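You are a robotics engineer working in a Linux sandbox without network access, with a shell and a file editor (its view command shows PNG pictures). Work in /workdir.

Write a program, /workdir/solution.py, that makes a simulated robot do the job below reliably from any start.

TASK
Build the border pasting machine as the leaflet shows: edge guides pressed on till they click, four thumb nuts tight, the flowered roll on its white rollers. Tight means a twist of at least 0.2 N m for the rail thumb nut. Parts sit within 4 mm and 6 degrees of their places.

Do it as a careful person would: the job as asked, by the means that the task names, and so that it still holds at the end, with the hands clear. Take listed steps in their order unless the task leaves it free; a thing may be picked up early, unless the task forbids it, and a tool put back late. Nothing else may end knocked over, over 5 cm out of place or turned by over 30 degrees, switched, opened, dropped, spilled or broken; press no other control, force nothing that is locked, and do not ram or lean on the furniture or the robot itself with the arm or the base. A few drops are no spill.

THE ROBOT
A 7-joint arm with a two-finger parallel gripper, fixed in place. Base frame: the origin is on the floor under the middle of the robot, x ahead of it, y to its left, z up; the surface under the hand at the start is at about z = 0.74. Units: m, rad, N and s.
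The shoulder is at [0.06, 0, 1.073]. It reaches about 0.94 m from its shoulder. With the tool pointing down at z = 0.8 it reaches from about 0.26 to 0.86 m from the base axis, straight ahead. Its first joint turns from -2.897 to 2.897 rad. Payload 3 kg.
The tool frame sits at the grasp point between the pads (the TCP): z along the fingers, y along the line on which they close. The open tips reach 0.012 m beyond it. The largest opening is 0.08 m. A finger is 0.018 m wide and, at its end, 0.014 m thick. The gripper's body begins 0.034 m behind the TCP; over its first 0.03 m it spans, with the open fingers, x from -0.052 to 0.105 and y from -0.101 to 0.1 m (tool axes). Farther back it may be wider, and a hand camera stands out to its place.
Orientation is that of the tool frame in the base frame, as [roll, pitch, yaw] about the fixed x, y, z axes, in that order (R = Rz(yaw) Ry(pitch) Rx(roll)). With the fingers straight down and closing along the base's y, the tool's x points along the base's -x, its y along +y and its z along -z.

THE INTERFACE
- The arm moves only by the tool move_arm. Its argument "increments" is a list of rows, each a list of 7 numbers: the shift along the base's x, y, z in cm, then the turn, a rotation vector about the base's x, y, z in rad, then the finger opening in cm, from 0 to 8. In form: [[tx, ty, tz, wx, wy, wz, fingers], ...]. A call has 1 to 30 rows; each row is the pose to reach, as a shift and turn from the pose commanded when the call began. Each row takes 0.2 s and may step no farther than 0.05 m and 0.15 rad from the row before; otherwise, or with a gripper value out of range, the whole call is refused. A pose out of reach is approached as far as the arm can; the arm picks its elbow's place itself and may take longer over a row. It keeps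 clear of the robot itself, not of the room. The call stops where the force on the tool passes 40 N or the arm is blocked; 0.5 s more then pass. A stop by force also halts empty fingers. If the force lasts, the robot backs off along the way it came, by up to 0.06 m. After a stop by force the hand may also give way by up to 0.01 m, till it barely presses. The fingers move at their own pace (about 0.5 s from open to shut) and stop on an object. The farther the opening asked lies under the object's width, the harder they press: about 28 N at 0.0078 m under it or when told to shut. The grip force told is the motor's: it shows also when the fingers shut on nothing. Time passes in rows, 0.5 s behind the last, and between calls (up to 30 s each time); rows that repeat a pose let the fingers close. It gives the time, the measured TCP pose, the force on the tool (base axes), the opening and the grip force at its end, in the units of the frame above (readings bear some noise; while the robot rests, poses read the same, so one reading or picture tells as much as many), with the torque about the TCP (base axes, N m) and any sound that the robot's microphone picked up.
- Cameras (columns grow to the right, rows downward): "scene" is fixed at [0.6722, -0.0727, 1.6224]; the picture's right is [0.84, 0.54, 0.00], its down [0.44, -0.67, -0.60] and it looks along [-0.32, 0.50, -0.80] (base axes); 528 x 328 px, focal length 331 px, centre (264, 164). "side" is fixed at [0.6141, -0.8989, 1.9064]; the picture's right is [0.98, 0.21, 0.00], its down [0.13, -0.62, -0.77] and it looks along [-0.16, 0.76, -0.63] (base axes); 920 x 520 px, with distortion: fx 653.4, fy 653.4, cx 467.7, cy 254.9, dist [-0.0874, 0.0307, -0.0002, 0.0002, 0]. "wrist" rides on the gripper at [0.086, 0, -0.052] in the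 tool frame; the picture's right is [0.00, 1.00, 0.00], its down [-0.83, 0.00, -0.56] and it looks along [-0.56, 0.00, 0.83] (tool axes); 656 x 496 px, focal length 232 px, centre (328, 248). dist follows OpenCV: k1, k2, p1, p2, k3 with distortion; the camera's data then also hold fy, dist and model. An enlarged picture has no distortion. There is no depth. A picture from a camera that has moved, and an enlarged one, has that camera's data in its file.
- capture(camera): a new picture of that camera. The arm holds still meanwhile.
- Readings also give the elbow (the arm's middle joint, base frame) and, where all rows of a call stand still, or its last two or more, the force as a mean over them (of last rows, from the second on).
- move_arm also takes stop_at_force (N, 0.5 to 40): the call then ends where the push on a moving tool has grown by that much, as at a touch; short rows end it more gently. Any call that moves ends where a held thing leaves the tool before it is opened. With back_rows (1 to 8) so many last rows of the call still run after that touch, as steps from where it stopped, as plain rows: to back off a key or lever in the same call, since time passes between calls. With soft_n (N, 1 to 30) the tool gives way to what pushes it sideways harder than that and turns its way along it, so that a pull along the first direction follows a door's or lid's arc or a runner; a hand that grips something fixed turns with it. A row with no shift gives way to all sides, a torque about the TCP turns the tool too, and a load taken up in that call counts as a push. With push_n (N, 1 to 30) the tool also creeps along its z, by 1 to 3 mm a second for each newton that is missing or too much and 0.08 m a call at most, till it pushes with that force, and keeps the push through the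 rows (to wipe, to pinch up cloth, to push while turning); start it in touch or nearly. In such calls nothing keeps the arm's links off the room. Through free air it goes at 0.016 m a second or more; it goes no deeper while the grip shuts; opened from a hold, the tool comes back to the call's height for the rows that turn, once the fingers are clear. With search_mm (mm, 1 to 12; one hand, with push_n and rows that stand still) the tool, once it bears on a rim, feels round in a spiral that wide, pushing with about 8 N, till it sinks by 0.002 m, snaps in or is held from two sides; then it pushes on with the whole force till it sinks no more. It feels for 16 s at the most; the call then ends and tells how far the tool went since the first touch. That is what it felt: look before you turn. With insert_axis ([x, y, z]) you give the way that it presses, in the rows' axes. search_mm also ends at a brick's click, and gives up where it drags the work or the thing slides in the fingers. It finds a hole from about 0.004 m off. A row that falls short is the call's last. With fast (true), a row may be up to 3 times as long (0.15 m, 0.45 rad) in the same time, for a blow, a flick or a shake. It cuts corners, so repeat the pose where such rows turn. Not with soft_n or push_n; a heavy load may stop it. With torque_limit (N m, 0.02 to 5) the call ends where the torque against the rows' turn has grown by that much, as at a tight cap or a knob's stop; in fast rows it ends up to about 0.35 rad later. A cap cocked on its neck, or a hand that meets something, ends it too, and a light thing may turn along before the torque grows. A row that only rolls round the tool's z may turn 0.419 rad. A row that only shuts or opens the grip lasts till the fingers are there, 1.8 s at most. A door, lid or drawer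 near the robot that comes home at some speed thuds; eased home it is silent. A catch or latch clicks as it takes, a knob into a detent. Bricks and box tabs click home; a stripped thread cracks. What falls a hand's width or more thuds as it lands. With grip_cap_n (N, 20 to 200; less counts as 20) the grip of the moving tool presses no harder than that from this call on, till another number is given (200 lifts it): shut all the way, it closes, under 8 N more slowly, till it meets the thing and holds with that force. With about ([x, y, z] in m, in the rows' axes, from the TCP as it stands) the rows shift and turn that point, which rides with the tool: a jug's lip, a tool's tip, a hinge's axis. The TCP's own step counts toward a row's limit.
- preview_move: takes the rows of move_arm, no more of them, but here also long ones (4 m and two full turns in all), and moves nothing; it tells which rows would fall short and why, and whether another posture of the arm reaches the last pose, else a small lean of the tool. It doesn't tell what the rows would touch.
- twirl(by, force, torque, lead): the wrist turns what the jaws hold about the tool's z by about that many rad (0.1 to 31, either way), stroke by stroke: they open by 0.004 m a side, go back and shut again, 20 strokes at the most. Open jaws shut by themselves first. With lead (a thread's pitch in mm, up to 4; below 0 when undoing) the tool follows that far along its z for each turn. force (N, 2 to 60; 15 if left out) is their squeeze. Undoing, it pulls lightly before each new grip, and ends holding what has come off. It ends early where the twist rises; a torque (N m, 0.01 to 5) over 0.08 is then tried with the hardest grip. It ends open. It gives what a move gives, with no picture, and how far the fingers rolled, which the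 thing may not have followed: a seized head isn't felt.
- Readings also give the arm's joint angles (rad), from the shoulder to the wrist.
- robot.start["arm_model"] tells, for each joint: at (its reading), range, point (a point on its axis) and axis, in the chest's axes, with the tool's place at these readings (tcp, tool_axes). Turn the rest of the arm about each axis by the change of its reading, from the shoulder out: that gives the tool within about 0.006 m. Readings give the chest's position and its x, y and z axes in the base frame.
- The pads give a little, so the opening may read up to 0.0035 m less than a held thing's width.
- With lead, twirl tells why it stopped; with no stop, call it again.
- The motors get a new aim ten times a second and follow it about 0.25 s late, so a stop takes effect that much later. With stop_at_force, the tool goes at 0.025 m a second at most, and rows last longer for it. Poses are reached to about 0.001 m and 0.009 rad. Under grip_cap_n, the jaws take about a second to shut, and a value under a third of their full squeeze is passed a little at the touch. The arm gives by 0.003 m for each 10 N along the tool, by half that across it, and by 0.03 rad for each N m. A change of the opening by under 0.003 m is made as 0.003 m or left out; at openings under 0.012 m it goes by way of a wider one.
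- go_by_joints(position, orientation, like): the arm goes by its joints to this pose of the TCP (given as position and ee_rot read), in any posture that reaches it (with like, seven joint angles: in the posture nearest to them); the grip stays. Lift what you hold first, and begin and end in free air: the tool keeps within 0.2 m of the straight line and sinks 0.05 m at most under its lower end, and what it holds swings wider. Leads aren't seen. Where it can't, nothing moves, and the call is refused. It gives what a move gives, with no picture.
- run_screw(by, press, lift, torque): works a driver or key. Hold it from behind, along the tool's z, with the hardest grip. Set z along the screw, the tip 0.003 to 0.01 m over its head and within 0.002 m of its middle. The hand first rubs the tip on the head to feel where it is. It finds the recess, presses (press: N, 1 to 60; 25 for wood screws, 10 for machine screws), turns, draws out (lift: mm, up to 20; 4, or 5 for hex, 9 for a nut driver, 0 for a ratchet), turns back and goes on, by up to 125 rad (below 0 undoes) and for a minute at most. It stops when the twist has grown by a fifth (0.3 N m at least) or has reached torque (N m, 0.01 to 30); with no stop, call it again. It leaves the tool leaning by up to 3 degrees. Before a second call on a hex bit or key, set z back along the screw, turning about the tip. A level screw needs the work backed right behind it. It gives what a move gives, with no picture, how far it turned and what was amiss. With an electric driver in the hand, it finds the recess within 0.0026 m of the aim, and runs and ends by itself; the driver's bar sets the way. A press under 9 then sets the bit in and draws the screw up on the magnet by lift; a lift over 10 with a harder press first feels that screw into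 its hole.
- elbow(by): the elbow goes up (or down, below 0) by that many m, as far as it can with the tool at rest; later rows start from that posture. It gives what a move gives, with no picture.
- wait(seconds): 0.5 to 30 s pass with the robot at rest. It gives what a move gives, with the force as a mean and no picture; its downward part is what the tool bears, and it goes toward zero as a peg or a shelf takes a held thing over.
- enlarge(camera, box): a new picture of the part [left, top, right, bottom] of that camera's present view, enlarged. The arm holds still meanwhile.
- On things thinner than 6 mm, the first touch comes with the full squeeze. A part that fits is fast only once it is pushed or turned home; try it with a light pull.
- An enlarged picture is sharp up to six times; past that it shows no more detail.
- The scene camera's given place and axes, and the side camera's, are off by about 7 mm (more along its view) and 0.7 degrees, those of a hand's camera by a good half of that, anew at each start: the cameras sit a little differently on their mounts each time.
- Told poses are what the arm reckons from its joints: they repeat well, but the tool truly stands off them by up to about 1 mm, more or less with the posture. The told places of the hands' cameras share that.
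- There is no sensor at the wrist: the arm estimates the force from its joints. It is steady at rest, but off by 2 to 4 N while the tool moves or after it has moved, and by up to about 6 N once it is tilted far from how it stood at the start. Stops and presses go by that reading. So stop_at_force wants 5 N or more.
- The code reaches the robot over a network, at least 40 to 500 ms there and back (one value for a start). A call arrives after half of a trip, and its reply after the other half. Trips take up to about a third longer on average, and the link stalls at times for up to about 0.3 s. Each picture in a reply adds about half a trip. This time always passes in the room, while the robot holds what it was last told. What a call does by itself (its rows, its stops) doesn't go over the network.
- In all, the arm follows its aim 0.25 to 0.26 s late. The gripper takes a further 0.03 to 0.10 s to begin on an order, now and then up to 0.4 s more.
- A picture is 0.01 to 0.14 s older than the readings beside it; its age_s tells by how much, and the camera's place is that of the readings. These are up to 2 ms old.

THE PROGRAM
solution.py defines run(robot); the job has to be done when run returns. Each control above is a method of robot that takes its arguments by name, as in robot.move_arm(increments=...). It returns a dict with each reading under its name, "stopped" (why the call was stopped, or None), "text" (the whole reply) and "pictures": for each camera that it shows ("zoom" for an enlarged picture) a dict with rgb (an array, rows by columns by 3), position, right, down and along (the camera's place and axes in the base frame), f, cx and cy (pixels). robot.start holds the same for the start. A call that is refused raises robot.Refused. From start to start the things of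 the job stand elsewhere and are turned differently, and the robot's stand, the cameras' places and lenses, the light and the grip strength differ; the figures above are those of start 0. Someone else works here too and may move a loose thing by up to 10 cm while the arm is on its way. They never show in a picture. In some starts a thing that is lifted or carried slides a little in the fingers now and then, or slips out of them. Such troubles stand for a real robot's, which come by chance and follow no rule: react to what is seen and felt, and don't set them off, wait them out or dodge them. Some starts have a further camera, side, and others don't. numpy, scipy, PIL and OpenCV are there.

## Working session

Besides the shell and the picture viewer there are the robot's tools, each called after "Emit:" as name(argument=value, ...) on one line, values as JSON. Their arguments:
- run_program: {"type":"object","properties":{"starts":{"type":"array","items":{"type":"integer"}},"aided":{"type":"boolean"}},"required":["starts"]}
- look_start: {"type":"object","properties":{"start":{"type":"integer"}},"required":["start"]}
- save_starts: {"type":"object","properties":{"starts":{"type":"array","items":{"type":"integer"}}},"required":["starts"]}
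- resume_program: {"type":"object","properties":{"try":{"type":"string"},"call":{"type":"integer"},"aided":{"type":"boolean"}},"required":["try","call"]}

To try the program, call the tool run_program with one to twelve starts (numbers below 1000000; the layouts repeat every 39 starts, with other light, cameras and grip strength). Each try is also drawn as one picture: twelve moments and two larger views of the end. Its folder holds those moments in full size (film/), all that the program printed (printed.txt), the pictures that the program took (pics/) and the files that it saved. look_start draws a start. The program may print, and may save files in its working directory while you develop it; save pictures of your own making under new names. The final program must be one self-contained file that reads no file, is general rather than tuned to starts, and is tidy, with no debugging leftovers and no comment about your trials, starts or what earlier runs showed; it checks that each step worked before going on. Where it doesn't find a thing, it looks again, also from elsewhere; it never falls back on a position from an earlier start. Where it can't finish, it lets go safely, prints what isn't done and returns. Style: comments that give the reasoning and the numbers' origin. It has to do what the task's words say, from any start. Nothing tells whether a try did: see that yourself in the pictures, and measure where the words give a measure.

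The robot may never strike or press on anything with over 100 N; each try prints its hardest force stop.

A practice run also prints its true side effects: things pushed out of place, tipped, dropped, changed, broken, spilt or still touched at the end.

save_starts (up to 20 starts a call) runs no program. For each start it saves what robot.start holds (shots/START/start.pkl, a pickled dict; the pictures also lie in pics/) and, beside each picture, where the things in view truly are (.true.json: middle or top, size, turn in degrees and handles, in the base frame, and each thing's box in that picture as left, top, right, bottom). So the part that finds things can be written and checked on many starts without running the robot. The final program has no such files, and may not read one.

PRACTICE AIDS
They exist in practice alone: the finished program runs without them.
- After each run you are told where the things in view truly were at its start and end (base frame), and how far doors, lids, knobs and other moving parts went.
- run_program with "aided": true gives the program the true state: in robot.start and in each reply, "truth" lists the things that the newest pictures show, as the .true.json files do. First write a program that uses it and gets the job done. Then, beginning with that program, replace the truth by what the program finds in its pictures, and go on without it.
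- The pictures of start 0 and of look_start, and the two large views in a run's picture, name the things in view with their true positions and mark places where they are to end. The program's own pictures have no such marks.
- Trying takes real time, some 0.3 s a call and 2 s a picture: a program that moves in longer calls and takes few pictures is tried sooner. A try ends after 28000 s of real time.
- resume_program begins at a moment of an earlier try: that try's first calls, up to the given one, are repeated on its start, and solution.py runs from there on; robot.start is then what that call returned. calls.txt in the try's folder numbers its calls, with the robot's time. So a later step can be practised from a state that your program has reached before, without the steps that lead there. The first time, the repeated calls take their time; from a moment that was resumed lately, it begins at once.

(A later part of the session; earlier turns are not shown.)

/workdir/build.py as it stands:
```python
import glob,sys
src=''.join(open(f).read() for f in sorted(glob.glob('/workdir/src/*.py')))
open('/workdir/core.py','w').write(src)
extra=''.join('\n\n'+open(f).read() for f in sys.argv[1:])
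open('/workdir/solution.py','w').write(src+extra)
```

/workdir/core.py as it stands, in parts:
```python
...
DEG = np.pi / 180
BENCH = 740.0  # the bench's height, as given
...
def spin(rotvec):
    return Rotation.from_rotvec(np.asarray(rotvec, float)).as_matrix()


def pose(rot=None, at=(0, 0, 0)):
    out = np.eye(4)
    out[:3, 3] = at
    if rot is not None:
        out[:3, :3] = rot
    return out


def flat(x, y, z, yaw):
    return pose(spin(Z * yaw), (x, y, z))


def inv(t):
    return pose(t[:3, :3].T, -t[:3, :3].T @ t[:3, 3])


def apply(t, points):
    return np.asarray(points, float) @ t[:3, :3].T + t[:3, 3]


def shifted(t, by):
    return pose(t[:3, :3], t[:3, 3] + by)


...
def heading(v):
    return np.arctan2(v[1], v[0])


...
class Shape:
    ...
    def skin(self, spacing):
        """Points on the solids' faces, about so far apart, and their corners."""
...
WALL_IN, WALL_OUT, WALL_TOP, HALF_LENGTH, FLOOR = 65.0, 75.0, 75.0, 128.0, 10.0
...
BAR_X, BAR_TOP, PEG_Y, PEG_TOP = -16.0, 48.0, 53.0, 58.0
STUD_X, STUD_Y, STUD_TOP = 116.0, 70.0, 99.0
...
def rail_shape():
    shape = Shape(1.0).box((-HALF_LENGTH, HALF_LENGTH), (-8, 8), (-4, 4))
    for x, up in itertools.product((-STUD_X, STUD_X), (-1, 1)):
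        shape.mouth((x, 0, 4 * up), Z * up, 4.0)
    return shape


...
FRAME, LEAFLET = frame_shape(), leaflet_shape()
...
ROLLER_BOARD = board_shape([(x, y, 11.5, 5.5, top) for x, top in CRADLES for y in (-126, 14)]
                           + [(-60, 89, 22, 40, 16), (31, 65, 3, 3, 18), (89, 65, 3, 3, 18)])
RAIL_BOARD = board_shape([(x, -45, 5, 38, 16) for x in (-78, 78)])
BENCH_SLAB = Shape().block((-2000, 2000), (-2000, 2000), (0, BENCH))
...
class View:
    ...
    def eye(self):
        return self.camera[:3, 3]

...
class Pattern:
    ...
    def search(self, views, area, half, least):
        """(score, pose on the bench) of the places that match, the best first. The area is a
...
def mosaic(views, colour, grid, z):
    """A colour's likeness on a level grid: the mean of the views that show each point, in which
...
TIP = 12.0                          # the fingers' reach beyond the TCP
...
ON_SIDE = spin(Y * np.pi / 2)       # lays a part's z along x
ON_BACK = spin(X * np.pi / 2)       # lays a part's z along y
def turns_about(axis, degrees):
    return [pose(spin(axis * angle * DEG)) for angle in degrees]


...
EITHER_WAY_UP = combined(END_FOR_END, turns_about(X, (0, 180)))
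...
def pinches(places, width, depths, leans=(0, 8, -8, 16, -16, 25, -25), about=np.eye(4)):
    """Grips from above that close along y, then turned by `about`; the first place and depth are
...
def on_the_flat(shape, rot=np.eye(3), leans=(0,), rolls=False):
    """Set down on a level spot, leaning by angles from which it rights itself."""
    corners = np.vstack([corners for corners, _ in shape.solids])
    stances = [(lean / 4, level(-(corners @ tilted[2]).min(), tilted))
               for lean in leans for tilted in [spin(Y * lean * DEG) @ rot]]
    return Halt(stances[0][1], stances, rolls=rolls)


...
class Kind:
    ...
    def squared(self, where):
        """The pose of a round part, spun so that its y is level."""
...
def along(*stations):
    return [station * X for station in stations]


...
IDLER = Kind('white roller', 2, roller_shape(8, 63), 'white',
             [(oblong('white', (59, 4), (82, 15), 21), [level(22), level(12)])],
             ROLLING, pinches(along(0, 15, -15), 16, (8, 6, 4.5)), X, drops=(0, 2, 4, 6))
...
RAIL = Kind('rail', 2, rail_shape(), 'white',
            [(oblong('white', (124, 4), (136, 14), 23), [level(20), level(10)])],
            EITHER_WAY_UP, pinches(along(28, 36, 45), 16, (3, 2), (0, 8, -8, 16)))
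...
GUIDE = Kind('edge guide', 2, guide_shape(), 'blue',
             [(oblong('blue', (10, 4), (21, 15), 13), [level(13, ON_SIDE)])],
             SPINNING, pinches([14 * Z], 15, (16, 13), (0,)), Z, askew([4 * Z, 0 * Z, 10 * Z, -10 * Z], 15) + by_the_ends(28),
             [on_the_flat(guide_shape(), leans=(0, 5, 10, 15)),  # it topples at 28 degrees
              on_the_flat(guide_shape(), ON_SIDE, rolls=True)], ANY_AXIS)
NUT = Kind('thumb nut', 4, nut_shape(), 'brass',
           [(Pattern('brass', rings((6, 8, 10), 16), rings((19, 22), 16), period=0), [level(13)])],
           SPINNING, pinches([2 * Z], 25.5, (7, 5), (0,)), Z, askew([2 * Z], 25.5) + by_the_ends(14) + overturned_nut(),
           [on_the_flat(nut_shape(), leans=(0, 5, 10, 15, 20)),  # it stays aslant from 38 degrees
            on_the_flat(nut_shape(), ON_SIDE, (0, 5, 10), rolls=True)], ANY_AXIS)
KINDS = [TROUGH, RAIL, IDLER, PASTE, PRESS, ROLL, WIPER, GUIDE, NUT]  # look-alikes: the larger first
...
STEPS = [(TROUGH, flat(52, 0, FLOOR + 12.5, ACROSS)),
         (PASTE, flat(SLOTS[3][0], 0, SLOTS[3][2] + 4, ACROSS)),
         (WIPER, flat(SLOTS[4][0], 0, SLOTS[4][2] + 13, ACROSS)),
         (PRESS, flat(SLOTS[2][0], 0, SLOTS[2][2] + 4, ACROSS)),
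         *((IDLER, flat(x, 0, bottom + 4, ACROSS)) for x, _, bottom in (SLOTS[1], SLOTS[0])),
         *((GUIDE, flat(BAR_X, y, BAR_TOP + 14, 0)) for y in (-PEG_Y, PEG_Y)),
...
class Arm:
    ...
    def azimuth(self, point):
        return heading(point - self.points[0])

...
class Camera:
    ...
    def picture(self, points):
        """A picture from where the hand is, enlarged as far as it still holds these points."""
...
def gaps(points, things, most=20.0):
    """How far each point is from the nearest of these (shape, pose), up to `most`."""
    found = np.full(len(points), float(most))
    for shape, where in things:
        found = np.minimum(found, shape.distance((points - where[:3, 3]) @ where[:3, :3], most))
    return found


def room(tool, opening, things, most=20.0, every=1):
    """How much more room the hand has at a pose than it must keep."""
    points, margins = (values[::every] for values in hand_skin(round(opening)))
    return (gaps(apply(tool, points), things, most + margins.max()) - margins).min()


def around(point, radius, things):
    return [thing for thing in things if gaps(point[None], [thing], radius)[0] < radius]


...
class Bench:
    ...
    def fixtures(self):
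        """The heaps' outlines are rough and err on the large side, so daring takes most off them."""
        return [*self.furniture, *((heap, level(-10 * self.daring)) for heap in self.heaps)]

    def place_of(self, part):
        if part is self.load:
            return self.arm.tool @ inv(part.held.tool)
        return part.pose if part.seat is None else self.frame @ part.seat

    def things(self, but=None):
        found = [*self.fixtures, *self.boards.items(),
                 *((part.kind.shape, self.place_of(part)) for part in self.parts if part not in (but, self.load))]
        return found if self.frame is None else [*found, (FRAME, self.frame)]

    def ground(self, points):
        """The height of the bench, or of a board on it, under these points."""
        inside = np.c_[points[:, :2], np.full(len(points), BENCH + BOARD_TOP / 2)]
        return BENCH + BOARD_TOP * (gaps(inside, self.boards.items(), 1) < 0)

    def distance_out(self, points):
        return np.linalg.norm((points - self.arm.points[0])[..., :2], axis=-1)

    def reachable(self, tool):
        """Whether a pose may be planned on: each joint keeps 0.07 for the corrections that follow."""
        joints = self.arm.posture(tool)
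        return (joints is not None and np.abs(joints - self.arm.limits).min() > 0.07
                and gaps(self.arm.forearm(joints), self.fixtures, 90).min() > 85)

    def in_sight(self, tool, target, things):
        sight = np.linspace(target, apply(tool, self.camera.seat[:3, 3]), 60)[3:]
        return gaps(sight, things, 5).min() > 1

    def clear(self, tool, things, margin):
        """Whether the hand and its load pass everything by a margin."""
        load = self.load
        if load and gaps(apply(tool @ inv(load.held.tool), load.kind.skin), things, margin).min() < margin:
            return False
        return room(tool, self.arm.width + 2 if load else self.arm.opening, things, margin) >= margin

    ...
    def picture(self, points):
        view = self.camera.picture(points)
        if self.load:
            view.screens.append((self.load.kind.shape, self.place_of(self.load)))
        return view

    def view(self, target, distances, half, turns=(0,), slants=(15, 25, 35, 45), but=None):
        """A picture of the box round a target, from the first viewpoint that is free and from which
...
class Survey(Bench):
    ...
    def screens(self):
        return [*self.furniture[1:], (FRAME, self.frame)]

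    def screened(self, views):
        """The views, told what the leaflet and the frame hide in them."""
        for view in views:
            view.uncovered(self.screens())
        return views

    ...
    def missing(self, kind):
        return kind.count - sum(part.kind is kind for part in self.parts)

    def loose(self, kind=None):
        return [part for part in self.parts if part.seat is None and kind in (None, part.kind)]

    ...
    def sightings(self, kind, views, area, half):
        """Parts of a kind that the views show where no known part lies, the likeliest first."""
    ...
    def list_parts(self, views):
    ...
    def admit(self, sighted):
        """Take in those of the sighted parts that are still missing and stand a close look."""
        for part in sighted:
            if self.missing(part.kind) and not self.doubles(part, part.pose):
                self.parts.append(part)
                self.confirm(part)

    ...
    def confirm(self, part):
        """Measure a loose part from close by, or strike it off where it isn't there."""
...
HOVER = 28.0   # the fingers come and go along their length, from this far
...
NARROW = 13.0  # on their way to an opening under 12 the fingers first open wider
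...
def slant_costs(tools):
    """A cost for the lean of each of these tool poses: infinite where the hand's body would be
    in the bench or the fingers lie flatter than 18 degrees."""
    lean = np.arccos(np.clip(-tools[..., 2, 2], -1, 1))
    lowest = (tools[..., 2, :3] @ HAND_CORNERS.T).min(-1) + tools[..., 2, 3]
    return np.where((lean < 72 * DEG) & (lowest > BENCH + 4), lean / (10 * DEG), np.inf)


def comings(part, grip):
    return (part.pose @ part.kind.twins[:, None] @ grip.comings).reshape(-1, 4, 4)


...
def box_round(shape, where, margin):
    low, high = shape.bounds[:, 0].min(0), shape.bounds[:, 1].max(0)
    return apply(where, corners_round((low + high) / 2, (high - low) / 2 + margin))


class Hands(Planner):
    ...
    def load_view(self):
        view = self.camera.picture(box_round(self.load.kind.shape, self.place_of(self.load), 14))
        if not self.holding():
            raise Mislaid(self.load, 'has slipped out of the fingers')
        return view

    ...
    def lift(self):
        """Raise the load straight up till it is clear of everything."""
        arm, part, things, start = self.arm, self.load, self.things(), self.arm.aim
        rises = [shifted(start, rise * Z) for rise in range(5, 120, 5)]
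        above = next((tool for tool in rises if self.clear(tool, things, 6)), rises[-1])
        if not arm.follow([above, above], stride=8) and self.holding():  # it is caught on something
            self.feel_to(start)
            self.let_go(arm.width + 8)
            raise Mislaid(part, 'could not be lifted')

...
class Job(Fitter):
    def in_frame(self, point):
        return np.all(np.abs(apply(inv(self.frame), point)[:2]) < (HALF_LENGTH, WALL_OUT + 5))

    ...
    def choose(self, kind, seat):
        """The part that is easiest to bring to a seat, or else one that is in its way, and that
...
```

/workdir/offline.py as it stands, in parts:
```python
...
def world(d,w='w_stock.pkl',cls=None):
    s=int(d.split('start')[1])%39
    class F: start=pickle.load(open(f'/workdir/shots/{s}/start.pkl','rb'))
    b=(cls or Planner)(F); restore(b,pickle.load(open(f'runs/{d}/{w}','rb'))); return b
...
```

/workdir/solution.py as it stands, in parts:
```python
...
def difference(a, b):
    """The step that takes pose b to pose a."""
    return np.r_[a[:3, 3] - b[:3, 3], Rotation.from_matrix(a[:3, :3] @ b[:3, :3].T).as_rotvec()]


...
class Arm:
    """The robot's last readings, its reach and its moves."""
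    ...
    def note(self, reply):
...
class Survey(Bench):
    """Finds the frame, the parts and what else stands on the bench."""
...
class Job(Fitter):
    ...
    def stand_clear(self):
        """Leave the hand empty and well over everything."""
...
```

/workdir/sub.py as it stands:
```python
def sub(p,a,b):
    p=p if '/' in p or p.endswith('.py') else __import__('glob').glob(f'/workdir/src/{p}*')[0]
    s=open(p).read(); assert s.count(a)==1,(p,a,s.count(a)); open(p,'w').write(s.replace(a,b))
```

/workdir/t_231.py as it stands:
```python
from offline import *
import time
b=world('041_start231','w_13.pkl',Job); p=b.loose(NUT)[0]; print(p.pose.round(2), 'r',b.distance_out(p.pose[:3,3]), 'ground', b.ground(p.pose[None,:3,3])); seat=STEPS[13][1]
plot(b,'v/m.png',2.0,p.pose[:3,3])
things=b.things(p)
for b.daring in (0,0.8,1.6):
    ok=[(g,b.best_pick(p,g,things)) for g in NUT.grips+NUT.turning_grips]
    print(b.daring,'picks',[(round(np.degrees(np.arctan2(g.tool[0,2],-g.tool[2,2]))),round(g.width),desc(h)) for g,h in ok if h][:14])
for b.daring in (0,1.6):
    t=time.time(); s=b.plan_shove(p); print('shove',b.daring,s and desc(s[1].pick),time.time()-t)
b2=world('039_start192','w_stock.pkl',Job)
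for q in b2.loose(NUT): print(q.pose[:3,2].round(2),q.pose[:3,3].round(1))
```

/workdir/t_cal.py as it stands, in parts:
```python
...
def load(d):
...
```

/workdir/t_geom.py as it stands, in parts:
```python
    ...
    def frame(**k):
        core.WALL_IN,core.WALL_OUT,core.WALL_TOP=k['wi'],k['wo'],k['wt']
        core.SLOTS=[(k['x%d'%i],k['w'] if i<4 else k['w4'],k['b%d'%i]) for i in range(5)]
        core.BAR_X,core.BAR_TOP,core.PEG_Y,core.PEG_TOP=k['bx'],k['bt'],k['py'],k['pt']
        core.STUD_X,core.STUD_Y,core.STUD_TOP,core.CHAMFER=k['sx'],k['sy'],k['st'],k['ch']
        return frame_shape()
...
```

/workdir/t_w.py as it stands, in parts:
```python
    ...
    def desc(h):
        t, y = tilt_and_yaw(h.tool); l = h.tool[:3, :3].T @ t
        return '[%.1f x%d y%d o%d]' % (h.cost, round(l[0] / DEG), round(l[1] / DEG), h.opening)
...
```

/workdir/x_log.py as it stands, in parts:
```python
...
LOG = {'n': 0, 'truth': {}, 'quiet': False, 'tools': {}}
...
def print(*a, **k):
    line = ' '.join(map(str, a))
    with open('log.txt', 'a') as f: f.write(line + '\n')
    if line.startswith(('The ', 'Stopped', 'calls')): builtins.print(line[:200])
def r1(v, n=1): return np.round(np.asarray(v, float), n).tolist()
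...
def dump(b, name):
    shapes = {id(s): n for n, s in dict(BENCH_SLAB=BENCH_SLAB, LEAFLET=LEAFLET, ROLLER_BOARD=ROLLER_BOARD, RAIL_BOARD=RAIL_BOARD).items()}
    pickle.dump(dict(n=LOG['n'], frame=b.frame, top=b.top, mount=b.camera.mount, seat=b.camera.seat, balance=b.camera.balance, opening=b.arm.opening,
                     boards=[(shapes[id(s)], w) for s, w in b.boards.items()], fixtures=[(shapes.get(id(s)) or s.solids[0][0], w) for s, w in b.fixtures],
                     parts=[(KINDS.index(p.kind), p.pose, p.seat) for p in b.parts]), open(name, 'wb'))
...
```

```bash
cd /workdir && cat > e5.py <<'E'
from sub import sub
sub('40',"""        if part is self.load:
            return self.arm.tool @ inv(part.held.tool)""","""        if part.held:
            return self.arm.tool @ inv(part.held.tool)""")
sub('60',"""        view = self.camera.picture(box_round(self.load.kind.shape, self.place_of(self.load), 14))
""","""        view = self.camera.picture(box_round(self.load.kind.shape, self.place_of(self.load), 14))
        view.screens.append((FRAME, self.frame))  # a wall can stand between the camera and the fingers
""")
sub('60','''"""Raise the load straight up till it is clear of everything."""''','''"""Raise the load straight up till it is clear of everything, and in the camera's sight."""''')
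sub('60',"""        above = next((tool for tool in rises if self.clear(tool, things, 6)), rises[-1])
""","""        above = next((tool for tool in rises if self.clear(tool, things, 6)
                      and self.in_sight(tool, apply(tool, TIP * Z), [(FRAME, self.frame)])), rises[-1])
""")
E
python e5.py && python build.py && cat src/35*.py | sed -n 1,60p && cat > t_231c.py <<'E'
from offline import *
import collections
b=world('041_start231','w_13.pkl',Job); p=b.loose(NUT)[0]; things=b.things(p); b.daring=1.6
names={id(s):n for n,s in dict(bench=BENCH_SLAB,frame=FRAME,rail_board=RAIL_BOARD,nut=NUT.shape,rail=RAIL.shape,idler=IDLER.shape).items()}
rows=[]
for g in NUT.grips+NUT.turning_grips:
    T=comings(p,g); c=slant_costs(T)
    for t,cc in zip(T,c):
        if cc<np.inf:
            op=max(NARROW,g.width+5); rs=[(min(room(t@pose(None,-k*HOVER*Z),op,[th],3) for k in (0,.3,.6,1)),names.get(id(th[0]),'?')) for th in around(p.pose[:3,3],300,things)]
            rows.append((min(rs),b.reachable(t),b.reachable(t@pose(None,-HOVER*Z)),b.reachable(shifted(t@pose(None,-HOVER*Z),40*Z)),round(cc,1),g.width,round(np.degrees(heading(t[:3,2])))))
rows.sort(key=lambda r:-r[0][0])
for r in rows[:25]: print(r)
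print([r for r in rows if all(r[1:4])][:8])
E
timeout 550 python -u t_231c.py
```

```text
# ---------------------------------------------------------------- the hand's camera

def pads_shape():
    """The edges of the black pads that the camera sees with the fingers wide open."""
    shape = Shape(0.5)
    for k in (-1, 1):
        shape.line((9.1, 49.55 * k, -4.5), (9.1, 49.55 * k, 8.5), X, 0.01 * k * Y - X)
        shape.line((8.3, 43 * k, 10.15), (8.3, 48.5 * k, 10.15), X, 0.01 * Z - X)
        shape.line((9.1, 43 * k, -5.65), (9.1, 48 * k, -5.65), X, -Z)
        shape.line((-9, 43 * k, -5.5), (-9, 48 * k, -5.5), -Z, Z - 0.01 * X)
    return shape


class Camera:
    """Takes the pictures, and learns how the camera truly sits on the hand and how it tints."""

    def __init__(self, arm):
        self.arm = arm
        self.lens = View(arm.robot.start['pictures']['wrist'])
        self.seat = inv(arm.tool) @ self.lens.told
        self.mount, self.balance = np.eye(4), np.ones(3)

    def picture(self, points):
        """A picture from where the hand is, enlarged as far as it still holds these points."""
        lens = self.lens
        self.arm.rest()
        lens.camera = self.arm.tool @ self.seat @ self.mount
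        pixels = np.clip(lens.project(points), 0, lens.size)
        size = lens.size * np.clip((np.ptp(pixels, axis=0) / lens.size).max(), 1 / 6, 1)
        corner = np.clip((pixels.min(0) + pixels.max(0) - size) / 2, 0, lens.size - size)
        reply = self.arm.robot.enlarge(camera='wrist', box=[int(v) for v in (*corner, *(corner + size))])
        view = View(reply['pictures']['zoom'], self.balance)
        # The place told with a picture drifts against the arm's readings as the hand turns.
        view.told, view.camera = self.arm.tool @ self.seat, lens.camera
        view.screens = [(fingers_shape(self.arm.width), self.arm.tool), (PALM, self.arm.tool)]
        return view

    def viewpoint(self, target, distance, side, slant):
        """The tool's pose that sees a target from a heading, `slant` off the vertical. The target
        lies 22 degrees off the tool's z, in the middle of what the fingers leave free."""
        rot = spin(Z * side) @ spin(Y * (slant - 22 * DEG)) @ DOWN
        eye = target + distance * (np.sin(slant) * toward(side) + np.cos(slant) * Z)
        return pose(rot, eye - rot @ self.seat[:3, 3])

    def learn_tint(self, views, points):
        """Balance the colours on points of which most lie on the bare bench."""
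        rgb = np.vstack([view.sample(view.rgb, view.project(points[view.shows(points)])[None])[0]
                         for view in views if view.shows(points).any()]) + 1
        ratios = rgb / rgb[:, 1:2] / (BENCH_RGB / BENCH_RGB[1])
        gain = 1 / np.median(ratios[np.all(np.abs(ratios - 1) < 0.2, axis=1)], axis=0)
        self.balance = self.balance * gain
        for view in views:
            view.tint(gain)

    def learn_mount(self, views, frame, pads_view, tool):
        """Find the mount with which the pads lie on the tool and views of the frame from all
        sides agree; gives the frame's pose. The frame alone tells it well enough for the pads to
        be found, and these then fix the camera's place against the fingers."""
((np.float64(2.897755135055263), 'rail_board'), False, False, False, np.float64(3.7), 25.5, 46)
((np.float64(2.795527873173114), 'rail_board'), False, False, False, np.float64(2.7), 25.5, 46)
((np.float64(2.593624976686442), 'rail_board'), False, False, False, np.float64(2.7), 25.5, 46)
((np.float64(2.426596650378997), 'bench'), False, False, False, np.float64(2.7), 25.5, 38)
((np.float64(2.426596650378997), 'bench'), False, False, False, np.float64(2.7), 25.5, 38)
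((np.float64(1.3106488473646323), 'rail_board'), False, False, False, np.float64(2.7), 25.5, 46)
((np.float64(1.293125989548912), 'rail_board'), False, False, False, np.float64(3.7), 25.5, 46)
((np.float64(1.2299863302199583), 'bench'), False, False, False, np.float64(3.7), 25.5, 43)
((np.float64(1.0212824777441085), 'rail_board'), False, False, False, np.float64(2.7), 25.5, 46)
((np.float64(0.8153868837868004), 'rail_board'), False, False, False, np.float64(4.7), 25.5, 46)
((np.float64(0.646600393103995), 'bench'), False, False, False, np.float64(2.7), 25.5, 38)
((np.float64(0.646600393103995), 'bench'), False, False, False, np.float64(2.7), 25.5, 38)
((np.float64(0.45212830599450626), 'bench'), False, False, False, np.float64(2.1), 25.5, 17)
((np.float64(0.45212830599450626), 'bench'), False, False, False, np.float64(2.1), 25.5, 17)
((np.float64(-0.10716837906955234), 'rail'), False, False, False, np.float64(3.7), 25.5, 49)
((np.float64(-0.3708061985871609), 'bench'), False, False, False, np.float64(3.7), 25.5, 43)
((np.float64(-0.4661928070372028), 'rail'), False, False, False, np.float64(3.7), 25.5, 49)
((np.float64(-0.5046883075636117), 'rail_board'), False, False, False, np.float64(2.7), 25.5, 46)
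((np.float64(-0.5575626456047758), 'rail_board'), False, False, False, np.float64(4.7), 25.5, 46)
((np.float64(-0.7126604423340268), 'rail_board'), False, False, False, np.float64(3.7), 25.5, 46)
((np.float64(-0.8908805993232818), 'bench'), False, False, False, np.float64(2.9), 25.5, 32)
((np.float64(-0.8908805993232818), 'bench'), False, False, False, np.float64(2.9), 25.5, 32)
((np.float64(-0.9237922989059371), 'rail_board'), False, False, False, np.float64(2.7), 25.5, 46)
((np.float64(-1.164168248004339), 'nut'), False, False, False, np.float64(1.8), 25.5, 29)
((np.float64(-1.2655116856400568), 'nut'), False, False, False, np.float64(1.8), 25.5, 29)
[((np.float64(-2.109129474691578), 'nut'), np.True_, np.True_, np.True_, np.float64(2.9), 25.5, -176), ((np.float64(-2.1116852663286636), 'bench'), np.True_, np.True_, np.True_, np.float64(3.8), 25.5, -168), ((np.float64(-2.454485346060821), 'rail'), np.True_, np.True_, np.True_, np.float64(2.9), 25.5, -176), ((np.float64(-2.9551988267210447), 'nut'), np.True_, np.True_, np.True_, np.float64(2.9), 25.5, -176), ((np.float64(-3.1309658102110145), 'rail'), np.True_, np.True_, np.True_, np.float64(2.9), 25.5, -176), ((np.float64(-3.1454474839368913), 'bench'), np.True_, np.True_, np.True_, np.float64(2.7), 25.5, 155), ((np.float64(-3.695935493297384), 'bench'), np.True_, np.True_, np.True_, np.float64(3.8), 25.5, -168), ((np.float64(-4.40286284064598), 'bench'), np.True_, np.True_, np.True_, np.float64(3.4), 25.5, 169)]
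```

```bash
cd /workdir && cat > e6.py <<'E'
from sub import sub
sub('50',"""        lengths = (45, 70) if kind.half.max() < 40 else (45, 70, 100)  # the hand needs some 40 beside a wall
""","""        lengths = (45, 70) if kind.half.max() < 40 else (45, 70, 100)  # the hand needs some 40 beside a wall
        # It is kept 50 from the bench's edge; one that lies nearer is pushed along the edge.
        bounds = np.maximum(half - 50, np.abs(apply(inv(area), part.pose[:3, 3])[:2]) + 8)
""")
sub('50',"end[:3, 3])[:2]) > half - 50)","end[:3, 3])[:2]) > bounds)")
E
python e6.py && python build.py && timeout 300 python -u t_231.py | sed -n 5,10p
cat > t_stress.py <<'E'
"""python t_stress.py kind seed count : random awkward places for a small part"""
from offline import *
import sys,time,os
kind={'nut':NUT,'guide':GUIDE}[sys.argv[1]]; step=13 if kind is NUT else 7
runs=sorted(d.split('/')[1] for d in glob.glob('runs/0[34]*') if os.path.exists(f'{d}/w_{step}.pkl') and os.path.exists(f'{d}/w_stock.pkl') and d.split('/')[1][:3] in ('035','036','037','039','041'))
def case(seed):
    rng=np.random.default_rng(seed); d=runs[rng.integers(len(runs))]
    b=world(d,f'w_{step}.pkl',Job); p=b.loose(kind)[0]; bw=b.boards[RAIL_BOARD if kind is NUT else ROLLER_BOARD]
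    for _ in range(500):
        how=rng.choice(['up','side','over','lean'],p=[.25,.35,.1,.3]); xy=rng.uniform(-1,1,2)*(175,185); yaw=rng.uniform(0,7)
        if how=='lean':
            k=rng.integers(2); s=rng.choice([-1,1]); xy[k]=s*((130,140)[k]+rng.uniform(1,9)); xy[1-k]*=0.7
            out=bw[:3,k]*s; tilt=(rng.choice([25,45,135]) if kind is NUT else rng.choice([70,110]))*DEG
            rot=spin(Z*(heading(out)+rng.normal()*0.15))@spin(Y*tilt)
        else: rot=spin(Z*yaw)@{'up':np.eye(3),'side':ON_SIDE,'over':spin(X*np.pi)}[how]
        at=apply(bw,np.r_[xy,0]); sk=kind.skin@rot.T+at*(1,1,0); lows=b.ground(sk)-sk[:,2]; w=pose(rot,np.r_[at[:2],lows.max()])
        if how!='lean' and np.ptp(b.ground(sk))>0: continue
        if how!='lean' and np.abs(xy).max()<115 and rng.random()<0.7: continue
        if gaps(apply(w,kind.skin)+0.5*Z,b.things(p)).min()>0 and 300<b.distance_out(at)<800 and np.all(np.abs(apply(inv(b.top[0]),at)[:2])<b.top[1]-30) and not b.in_frame(at): break
    p.pose=kind.squared(w); return d,b,p,how
if __name__=='__main__':
  seeds=[int(a) for a in sys.argv[3:]] if sys.argv[2]=='-' else range(int(sys.argv[2]),int(sys.argv[2])+int(sys.argv[3]))
  for seed in seeds:
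    d,b,p,how=case(seed); t=time.time(); at=p.pose[:3,3]
    info=f'{seed} {d} {how} r={b.distance_out(at):.0f} frame={gaps(at[None],[(FRAME,b.frame)],200)[0]:.0f} heap={gaps(at[None],b.fixtures[1:],200)[0]:.0f}'
    try: q,m=b.choose(kind,STEPS[step][1]); res=('ok' if m.grip else 'SHOVE')+(' other' if q is not p else '')+f' daring {b.daring}'
    except Trouble as e: res='FAIL'
    print(info,res,f'{time.time()-t:.0f}s',flush=True)
E
(OMP_NUM_THREADS=1 timeout 1500 python -u t_stress.py nut 0 150 > a.txt 2>&1 &) ; (OMP_NUM_THREADS=1 timeout 1500 python -u t_stress.py guide 0 150 > b.txt 2>&1 &) ; sleep 420; wc -l a.txt b.txt; grep -v "ok daring 0.0" a.txt b.txt | head -60
```

```text
0 picks []
0.8 picks []
1.6 picks []
shove 0 None 0.5907163619995117
shove 1.6 [2.0 x0 y15 o13] 0.42612743377685547
[0. 0. 1.] [463.5 305.6 755.5]
  150 a.txt
  105 b.txt
  255 total
a.txt:53 039_start81 lean r=746 frame=43 heap=62 ok daring 0.8 6s
a.txt:77 035_start90 lean r=670 frame=90 heap=83 ok daring 0.8 7s
a.txt:98 036_start68 lean r=441 frame=46 heap=200 SHOVE daring 0.0 10s
a.txt:144 036_start67 lean r=427 frame=91 heap=200 ok daring 0.8 4s
b.txt:14 035_start97 over r=517 frame=44 heap=200 SHOVE daring 0.0 17s
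b.txt:21 036_start66 over r=394 frame=84 heap=200 ok daring 1.6 15s
b.txt:37 035_start97 over r=792 frame=200 heap=35 SHOVE daring 0.0 22s
b.txt:46 037_start72 over r=789 frame=200 heap=47 SHOVE daring 0.0 20s
b.txt:51 037_start110 lean r=743 frame=59 heap=76 ok daring 1.6 16s
b.txt:77 035_start79 over r=569 frame=40 heap=200 SHOVE daring 0.0 14s
b.txt:85 039_start192 side r=638 frame=178 heap=132 ok daring 0.8 6s
b.txt:87 039_start109 over r=466 frame=8 heap=200 SHOVE daring 0.0 9s
b.txt:102 037_start69 side r=716 frame=67 heap=19 SHOVE daring 1.6 36s
```

```bash
cd /workdir && wc -l b.txt && grep -c FAIL a.txt b.txt; head -5 runs/041_start231/calls.txt | cut -c1-300; sed -n 328p runs/041_start231/calls.txt | cut -c1-300; cat src/25*.py
```

```text
114 b.txt
a.txt:0
b.txt:0
1 5.0 s move_arm
2 6.3 s wait
3 6.5 s enlarge
4 9.9 s move_arm
5 11.1 s wait
328 662.2 s move_arm


# ---------------------------------------------------------------- searching by colour

def patch(xs, ys, z, spacing=4.0):
    """Points that fill a level rectangle."""
    axes = [np.linspace(a, b, int((b - a) / spacing) + 1) for a, b in (xs, ys)]
    return np.array([(x, y, z) for x, y in itertools.product(*axes)])


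def border(half_x, half_y, z):
    return np.vstack([patch((-half_x, half_x), (y, y), z) for y in (-half_y, half_y)]
                     + [patch((x, x), (-half_y, half_y), z) for x in (-half_x, half_x)])


class Pattern:
    """Points (x, y, height over the bench) at which a thing shows its colour, and points round it
    at which it doesn't. It looks the same again after a turn by `period`."""

    def __init__(self, colour, inside, outside, period=np.pi, cell=2.0):
        self.colour, self.period, self.cell = colour, period, cell
        self.points = np.vstack([inside, outside])
        self.weights = np.r_[np.full(len(inside), 1 / len(inside)), np.full(len(outside), -1 / len(outside))]

    def search(self, views, area, half, least):
        """(score, pose on the bench) of the places that match, the best first. The area is a
        rectangle with these half sides round a pose."""
        reach = np.linalg.norm(self.points[:, :2], axis=1).max()
        rim = int(reach / self.cell) + 2
        grid = level_grid(area, np.array(half) + rim * self.cell, self.cell)
        layers = {z: mosaic(views, self.colour, grid, BENCH + z) for z in np.unique(self.points[:, 2])}
        best, best_yaw = np.full(grid.shape[:2], -1.0), np.zeros(grid.shape[:2])
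        turns = int(self.period / min(0.4, 2.5 * self.cell / reach)) + 1
        for yaw in np.arange(turns) * self.period / turns:
            cells = (self.points @ spin(Z * yaw).T / self.cell).round().astype(int) + rim
            score = 0
            for z, layer in layers.items():
                kernel, level = np.zeros((2 * rim + 1,) * 2, np.float32), self.points[:, 2] == z
                np.add.at(kernel, (cells[level, 1], cells[level, 0]), self.weights[level])
                score = score + cv2.filter2D(layer, -1, kernel)
            best_yaw[score > best] = yaw + heading(area[:3, 0])
            best = np.maximum(best, score)
        inner = np.s_[rim:-rim, rim:-rim]
        best, best_yaw, grid = best[inner], best_yaw[inner], grid[inner]
        peaks = np.argwhere((best > least) & (best == ndimage.maximum_filter(best, 9)))
        found = [(best[i, j], flat(*grid[i, j], BENCH, best_yaw[i, j])) for i, j in peaks]
        return sorted(found, key=lambda sighting: -sighting[0])


def level_grid(area, half, cell):
    steps = np.dstack(np.meshgrid(*(np.arange(-side, side + cell, cell) for side in half)))
    return area[:2, 3] + steps @ spin(Z * heading(area[:3, 0]))[:2, :2].T


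def mosaic(views, colour, grid, z):
    """A colour's likeness on a level grid: the mean of the views that show each point, in which
    near and steep ones count most."""
    points = np.dstack([grid, np.full(grid.shape[:2], z)])
    total, weights = np.zeros(grid.shape[:2]), 1e-4
    for view in views:
        pixels = view.project(points)
        weight = view.sample(view.uncovered(), pixels) * (400 / np.linalg.norm(points - view.eye, axis=2)) ** 3
        total, weights = total + weight * view.sample(view.likeness(colour), pixels), weights + weight
    return (total / weights).astype(np.float32)


FRAME_PATTERN = Pattern(
    'green', np.vstack([patch((-120, 120), (-70, 70), 10, 20), *(patch((-122, 122), (y, y), 68) for y in (-70, 70))]),
    np.vstack([border(145, 97, 0), border(145, 97, 68)]), cell=5.0)
LEAFLET_PATTERN = Pattern(
    'white', np.vstack([patch((-200, 200), (y, y), z) for y, z in [(-88, 12), (-38, 80), (13, 150)]]),
    np.vstack([patch((-200, 200), (-112, -112), 0),
               *([(x, y, z)] * 15 for x in (-225, 225) for y, z in [(-88, 12), (-38, 80), (13, 150)])]),
    period=2 * np.pi, cell=6.0)
```

```bash
cd /workdir && cat > t_slips.py <<'E'
import glob,re,pickle,numpy as np
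from core import *
for d in sorted(glob.glob('runs/0[234]*')):
    if d.split('/')[1][:3] not in ('028','029','030','035','036','037','039','041'): continue
    try: L=open(d+'/log.txt').read().splitlines(); fr=pickle.load(open(d+'/w_stock.pkl','rb'))['frame']
    except OSError: continue
    for i,l in enumerate(L):
        if l.startswith('   #') and 'held thing left' in l:
            a=[x for x in L[:i] if ' at [' in x][-1]; b=[x for x in L[i:] if ' at [' in x][:1]
            pa=np.array(eval(a.split(' at ')[1])); pb=np.array(eval(b[0].split(' at ')[1])) if b else pa*np.nan
            g=lambda p:gaps(np.r_[p[:2],745][None],[(FRAME,fr)],400)[0]
            print(d[5:],a.split(' g')[0][:12].ljust(12),re.search(r'rows=\d+',l)[0],re.search(r'row \d+',l)[0],re.search(r'z=\S+',l)[0],'moved %.0f'%np.linalg.norm((pa-pb)[:2]),'frame gap %.0f -> %.0f'%(g(pa),g(pb)))
E
timeout 200 python -u t_slips.py
```

```text
028_start52 thumb nut    rows=17 row 9 z=853.7 moved 190 frame gap 194 -> 9
028_start56 white roller rows=21 row 3 z=810.1 moved 2 frame gap 188 -> 186
028_start56 edge         rows=28 row 9 z=832.5 moved 79 frame gap 313 -> 239
028_start56 rail         rows=25 row 11 z=850.3 moved 42 frame gap 262 -> 263
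028_start73 edge         rows=28 row 7 z=795.1 moved 16 frame gap 146 -> 147
029_start57 white roller rows=15 row 5 z=853.0 moved 5 frame gap 98 -> 94
029_start77 white roller rows=4 row 4 z=787.3 moved 6 frame gap 100 -> 94
030_start142 white roller rows=16 row 8 z=845.9 moved 35 frame gap 175 -> 168
030_start55 white roller rows=22 row 4 z=860.4 moved 2 frame gap 120 -> 119
030_start59 trough       rows=18 row 4 z=866.2 moved 2 frame gap 107 -> 108
030_start59 edge         rows=15 row 13 z=1093.9 moved 111 frame gap 93 -> 10
035_start90 edge         rows=23 row 16 z=814.9 moved 104 frame gap 96 -> 181
035_start90 rail         rows=24 row 7 z=851.0 moved 29 frame gap 188 -> 163
035_start93 trough       rows=30 row 15 z=824.2 moved 287 frame gap 163 -> -5
036_start61 edge         rows=26 row 9 z=829.0 moved 119 frame gap 304 -> 186
036_start66 rail         rows=23 row 5 z=871.8 moved 8 frame gap 176 -> 183
036_start68 thumb nut    rows=18 row 4 z=802.0 moved 1 frame gap 160 -> 159
036_start68 thumb nut    rows=16 row 8 z=794.5 moved 73 frame gap 115 -> 128
037_start72 white roller rows=19 row 10 z=860.5 moved 159 frame gap 150 -> 8
037_start72 edge         rows=24 row 20 z=819.0 moved 100 frame gap 130 -> 136
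039_start192 edge         rows=30 row 23 z=869.7 moved 615 frame gap 288 -> 70
039_start192 edge         rows=28 row 24 z=840.0 moved 183 frame gap 70 -> 253
039_start192 thumb nut    rows=27 row 5 z=868.7 moved nan frame gap 90 -> 400
041_start231 white roller rows=28 row 9 z=880.9 moved 20 frame gap 157 -> 138
041_start231 edge         rows=14 row 14 z=772.7 moved 59 frame gap 29 -> 87
041_start231 thumb nut    rows=21 row 3 z=798.7 moved 1 frame gap 281 -> 282
```

```bash
cd /workdir && cat > e7.py <<'E'
from sub import sub
sub('25','''        """(score, pose on the bench) of the places that match, the best first. The area is a
        rectangle with these half sides round a pose."""''','''        """(score, pose) of the places that match, the best first. The area that the thing rests
        on is a level rectangle with these half sides round a pose."""''')
sub('25',"mosaic(views, self.colour, grid, BENCH + z) for z","mosaic(views, self.colour, grid, area[2, 3] + z) for z")
sub('25',"flat(*grid[i, j], BENCH, best_yaw[i, j])","flat(*grid[i, j], area[2, 3], best_yaw[i, j])")
sub('25','"""Points (x, y, height over the bench) at which','"""Points (x, y, height over its ground) at which')
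sub('45',"shoulder, ahead = self.arm.points[0], self.arm.azimuth(self.arm.tool[:3, 3])","shoulder, ahead = np.r_[self.arm.points[0, :2], BENCH], self.arm.azimuth(self.arm.tool[:3, 3])")
sub('45',"""        self.list_parts(self.screened(views))
""","""        self.list_parts(self.screened(views))
        for kind in filter(self.missing, KINDS):
            self.search_frame(kind)
""")
sub('45',"def sightings(self, kind, views, area, half):","def sightings(self, kind, views, area, half, slants=(np.eye(4),)):")
sub('45',"guesses = [place @ rest for rest in rests]","guesses = [place @ rest @ slant for rest in rests for slant in slants]")
sub('45','''        kind, last = part.kind, part.pose[:3, 3]
        self.confirm(part)
        if self.missing(kind):
            views = [self.view(np.r_[last[:2], BENCH], [330, 430], (190, 190, 0), turns)
                     for turns in [(-50, -20, 0), (50, 80, 20)]]
            views = self.screened([view for view in views if view])
            self.admit(self.sightings(kind, views, pose(None, last), (170, 170)))
''','''        kind, last = part.kind, np.r_[part.pose[:2, 3], BENCH]
        self.confirm(part)
        if self.missing(kind):
            self.admit(self.sightings(kind, self.screened(self.wide_views(last)), pose(None, last), (170, 170)))

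    def search_frame(self, kind):
        """Look for a part that has fallen onto the frame, where it may lie at any height and aslant."""
        views = self.wide_views(apply(self.frame, BAR_TOP * Z))
        sighted = [part for height in np.arange(10, STUD_TOP - 10, 15) for part in self.sightings(
            kind, views, shifted(self.frame, height * Z), (HALF_LENGTH + 60, WALL_OUT + 60), ASLANT)]
        self.admit(sorted(sighted, key=lambda part: -part.score)[:5])
''')
sub('40','''    def close_views(self''','''    def wide_views(self, middle):
        """Pictures of what lies round a point, from two sides."""
        views = [self.view(middle, [330, 430], (190, 190, 0), turns) for turns in [(-50, -20, 0), (50, 80, 20)]]
        return [view for view in views if view]

    def close_views(self''')
sub('28','''ANY_AXIS = [''','''ASLANT = turns_about(Y, (0, 12, -12, 25, -25)) + turns_about(X, (20, -20))
ANY_AXIS = [''')
sub('28','''            EITHER_WAY_UP, pinches(along(28, 36, 45), 16, (3, 2), (0, 8, -8, 16)))''','''            EITHER_WAY_UP, pinches(along(28, 36, 45), 16, (3, 2), (0, 8, -8, 16)),
            turning_grips=pinches(along(0, 20), 8, (-3, -4.5), (0, 8, -8), pose(ON_BACK)),
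            halts=[on_the_flat(rail_shape(), spin(Z * np.pi / 2), (0, 56, 60))],  # it stays on its edge from 63 degrees
            guesses=turns_about(X, (0, 90)))''')
E
python e7.py && python build.py && cat > t_rail.py <<'E'
from offline import *
import time
rng=np.random.default_rng(0)
for d in ('041_start43','041_start44','041_start231','041_start80'):
  b=world(d,'w_9.pkl',Job); p=b.loose(RAIL)[0]
  for k in range(2):
    for _ in range(300):
        xy=apply(b.top[0],np.r_[rng.uniform(-1,1,2)*(b.top[1]-60),0]); z=b.ground(xy[None])[0]
        w=pose(spin(Z*rng.uniform(0,7))@ON_BACK,(xy[0],xy[1],z+8))
        if gaps(apply(w,RAIL.skin)+0.5*Z,b.things(p)).min()>0 and 350<b.distance_out(xy)<750: break
    p.pose=w; t=time.time()
    try:
        q,m=b.choose(RAIL,STEPS[9][1]); print(xy.round(),z,b.daring,m.grip and m.grip.width,desc(m.pick),desc(m.put),m.place[:3,3].round(),(m.place@m.stance)[2,:3].round(2),round(time.time()-t))
    except Trouble as e: print(xy.round(),e,round(time.time()-t))
E
timeout 550 python -u t_rail.py
```

```text
[574. 348. 740.] 748.0 0.0 25.5 [0.0 x0 y0 o37] [0.0 x0 y0 o33] [589. 203. 748.] [0. 0. 1.] 3
[ 39. 606. 740.] 748.0 0.0 None [0.1 x0 y0 o13] [0.2 x0 y0 o13] [-22. 640. 756.] [0. 1. 0.] 6
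[738. 300. 740.] 740.0 0.0 None [0.1 x0 y0 o13] [0.2 x0 y0 o13] [745. 345. 748.] [0. 1. 0.] 6
[579. 234. 740.] 748.0 0.0 None [0.1 x0 y0 o13] [0.1 x0 y0 o13] [480. 223. 756.] [0. 1. 0.] 7
[530. 417. 740.] 740.0 0.8 8 [0.9 x0 y8 o20] [2.3 x-30 y7 o13] [532. 190. 748.] [-0.   -0.87 -0.5 ] 6
[347. 593. 740.] 740.0 0.8 8 [0.8 x0 y8 o20] [2.3 x-30 y7 o13] [532. 190. 748.] [-0.   -0.87 -0.5 ] 6
[202. 713. 740.] 748.0 0.0 None [0.0 x0 y0 o13] [0.3 x0 y0 o13] [159. 700. 756.] [0. 1. 0.] 32
[599. 257. 740.] 748.0 0.0 8 [0.0 x0 y0 o20] [2.1 x-30 y0 o13] [640. 294. 748.] [-0.   -0.87 -0.5 ] 2
```

```bash
cd /workdir && python - <<'E'
from sub import sub
sub('28',"(0, 56, 60))],  # it stays on its edge from 63 degrees","(0, 56, 60, 62))],  # it stays on its edge from 63.5 degrees")
E
python build.py && timeout 400 python -u t_rail.py
cat > x_drop.py <<'E'
# ---- practice only: lets go of the load on the way, to test what follows
DROP = dict(job=None, rng=None, done={}, truth=None)
_send0 = Arm.send
def send(self, rows, **options):
    job, rng = DROP['job'], DROP['rng']
    if job and job.load and not options and len(rows) >= 7 and sys._getframe(2).f_code.co_name == 'travel':
        kind = job.load.kind; small = kind.half.max() < 20; key = DROP['step']
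        g = np.array([gaps(np.r_[r[:2, 3], 745][None], [(FRAME, job.frame)], 300)[0] for r in rows[:-2]])
        ok = np.flatnonzero(g > 90 if small else g < 25); ok = ok[ok > 0]
        if len(ok) and key not in DROP['done'] and rng.random() < (0.3 if small else 0.6):
            k = int(rng.choice(ok)); DROP['done'][key] = 1
            steps = [difference(row, self.aim) for row in rows[:k + 1] + [rows[k]] * 3]; ops = [self.opening] * k + [self.width + 12] * 2 + [self.opening] * 2
            self.note(self.robot.move_arm(increments=[[float(v) for v in (*s[:3] / 10, *s[3:], o / 10)] for s, o in zip(steps, ops)]))
            self.aim = rows[k]; _send0(self, [self.aim] * 2); self.stopped = 'test drop'
            print(f'DROP {kind.name}: at', r1(apply(inv(job.frame), self.tool[:3, 3]), 0), 'in frame axes, w', round(self.width, 1), 'call', LOG['n'])
            return False
    return _send0(self, rows, **options)
Arm.send = send
_build_in2 = Job.build_in
def build_in(self, kind, seat):
    if DROP['job'] is None: DROP['job'], DROP['rng'] = self, np.random.default_rng(int(abs(self.arm.robot.start['pictures']['wrist']['rgb'].astype(int).sum())))
    DROP['step'] = [k for k, s in enumerate(STEPS) if s[1] is seat][0]
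    try: _build_in2(self, kind, seat)
    except Trouble:
        dump(self, f"w_fail{DROP['step']}.pkl"); print(f"The step {DROP['step']} FAILED: {kind.name}"); self.stand_clear()
        DROP['fails'] = DROP.get('fails', 0) + 1
        if DROP['fails'] > 2: raise
        if self.missing(kind) > 0: kind.count -= 1
Job.build_in = build_in
_search_frame = Survey.search_frame
def search_frame(self, kind):
    n = LOG['n']; _search_frame(self, kind)
    print(f'search_frame {kind.name}: from call {n}, missing', self.missing(kind), [(r1(apply(inv(self.frame), p.pose[:3, 3]), 0), r1(self.frame[:3, :3].T @ p.pose[:3, 0], 2)) for p in self.loose(kind)])
Survey.search_frame = search_frame
E
python build.py x_log.py x_run.py x_drop.py && python -c "
import runpy; g=runpy.run_path('solution.py'); print('ok')"
```

```text
[574. 348. 740.] 748.0 0.0 25.5 [0.0 x0 y0 o37] [0.0 x0 y0 o33] [589. 203. 748.] [0. 0. 1.] 3
[ 39. 606. 740.] 748.0 0.0 None [0.1 x0 y0 o13] [0.2 x0 y0 o13] [-22. 640. 756.] [0. 1. 0.] 6
[738. 300. 740.] 740.0 0.0 8 [0.0 x0 y0 o20] [1.8 x-28 y0 o13] [228. 395. 740.] [-0.   -0.88 -0.47] 2
[579. 234. 740.] 748.0 0.0 8 [0.1 x0 y0 o20] [2.3 x-28 y0 o13] [228. 395. 740.] [-0.   -0.88 -0.47] 2
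[530. 417. 740.] 740.0 0.0 8 [0.1 x0 y0 o20] [1.6 x-28 y0 o13] [532. 190. 748.] [-0.   -0.88 -0.47] 2
[347. 593. 740.] 740.0 0.0 8 [0.0 x0 y0 o20] [1.6 x-28 y0 o13] [532. 190. 748.] [-0.   -0.88 -0.47] 3
[202. 713. 740.] 748.0 0.0 None [0.0 x0 y0 o13] [0.3 x0 y0 o13] [159. 700. 756.] [0. 1. 0.] 29
[599. 257. 740.] 748.0 0.0 8 [0.0 x0 y0 o20] [1.6 x-28 y0 o13] [640. 294. 748.] [-0.   -0.88 -0.47] 2
ok
```

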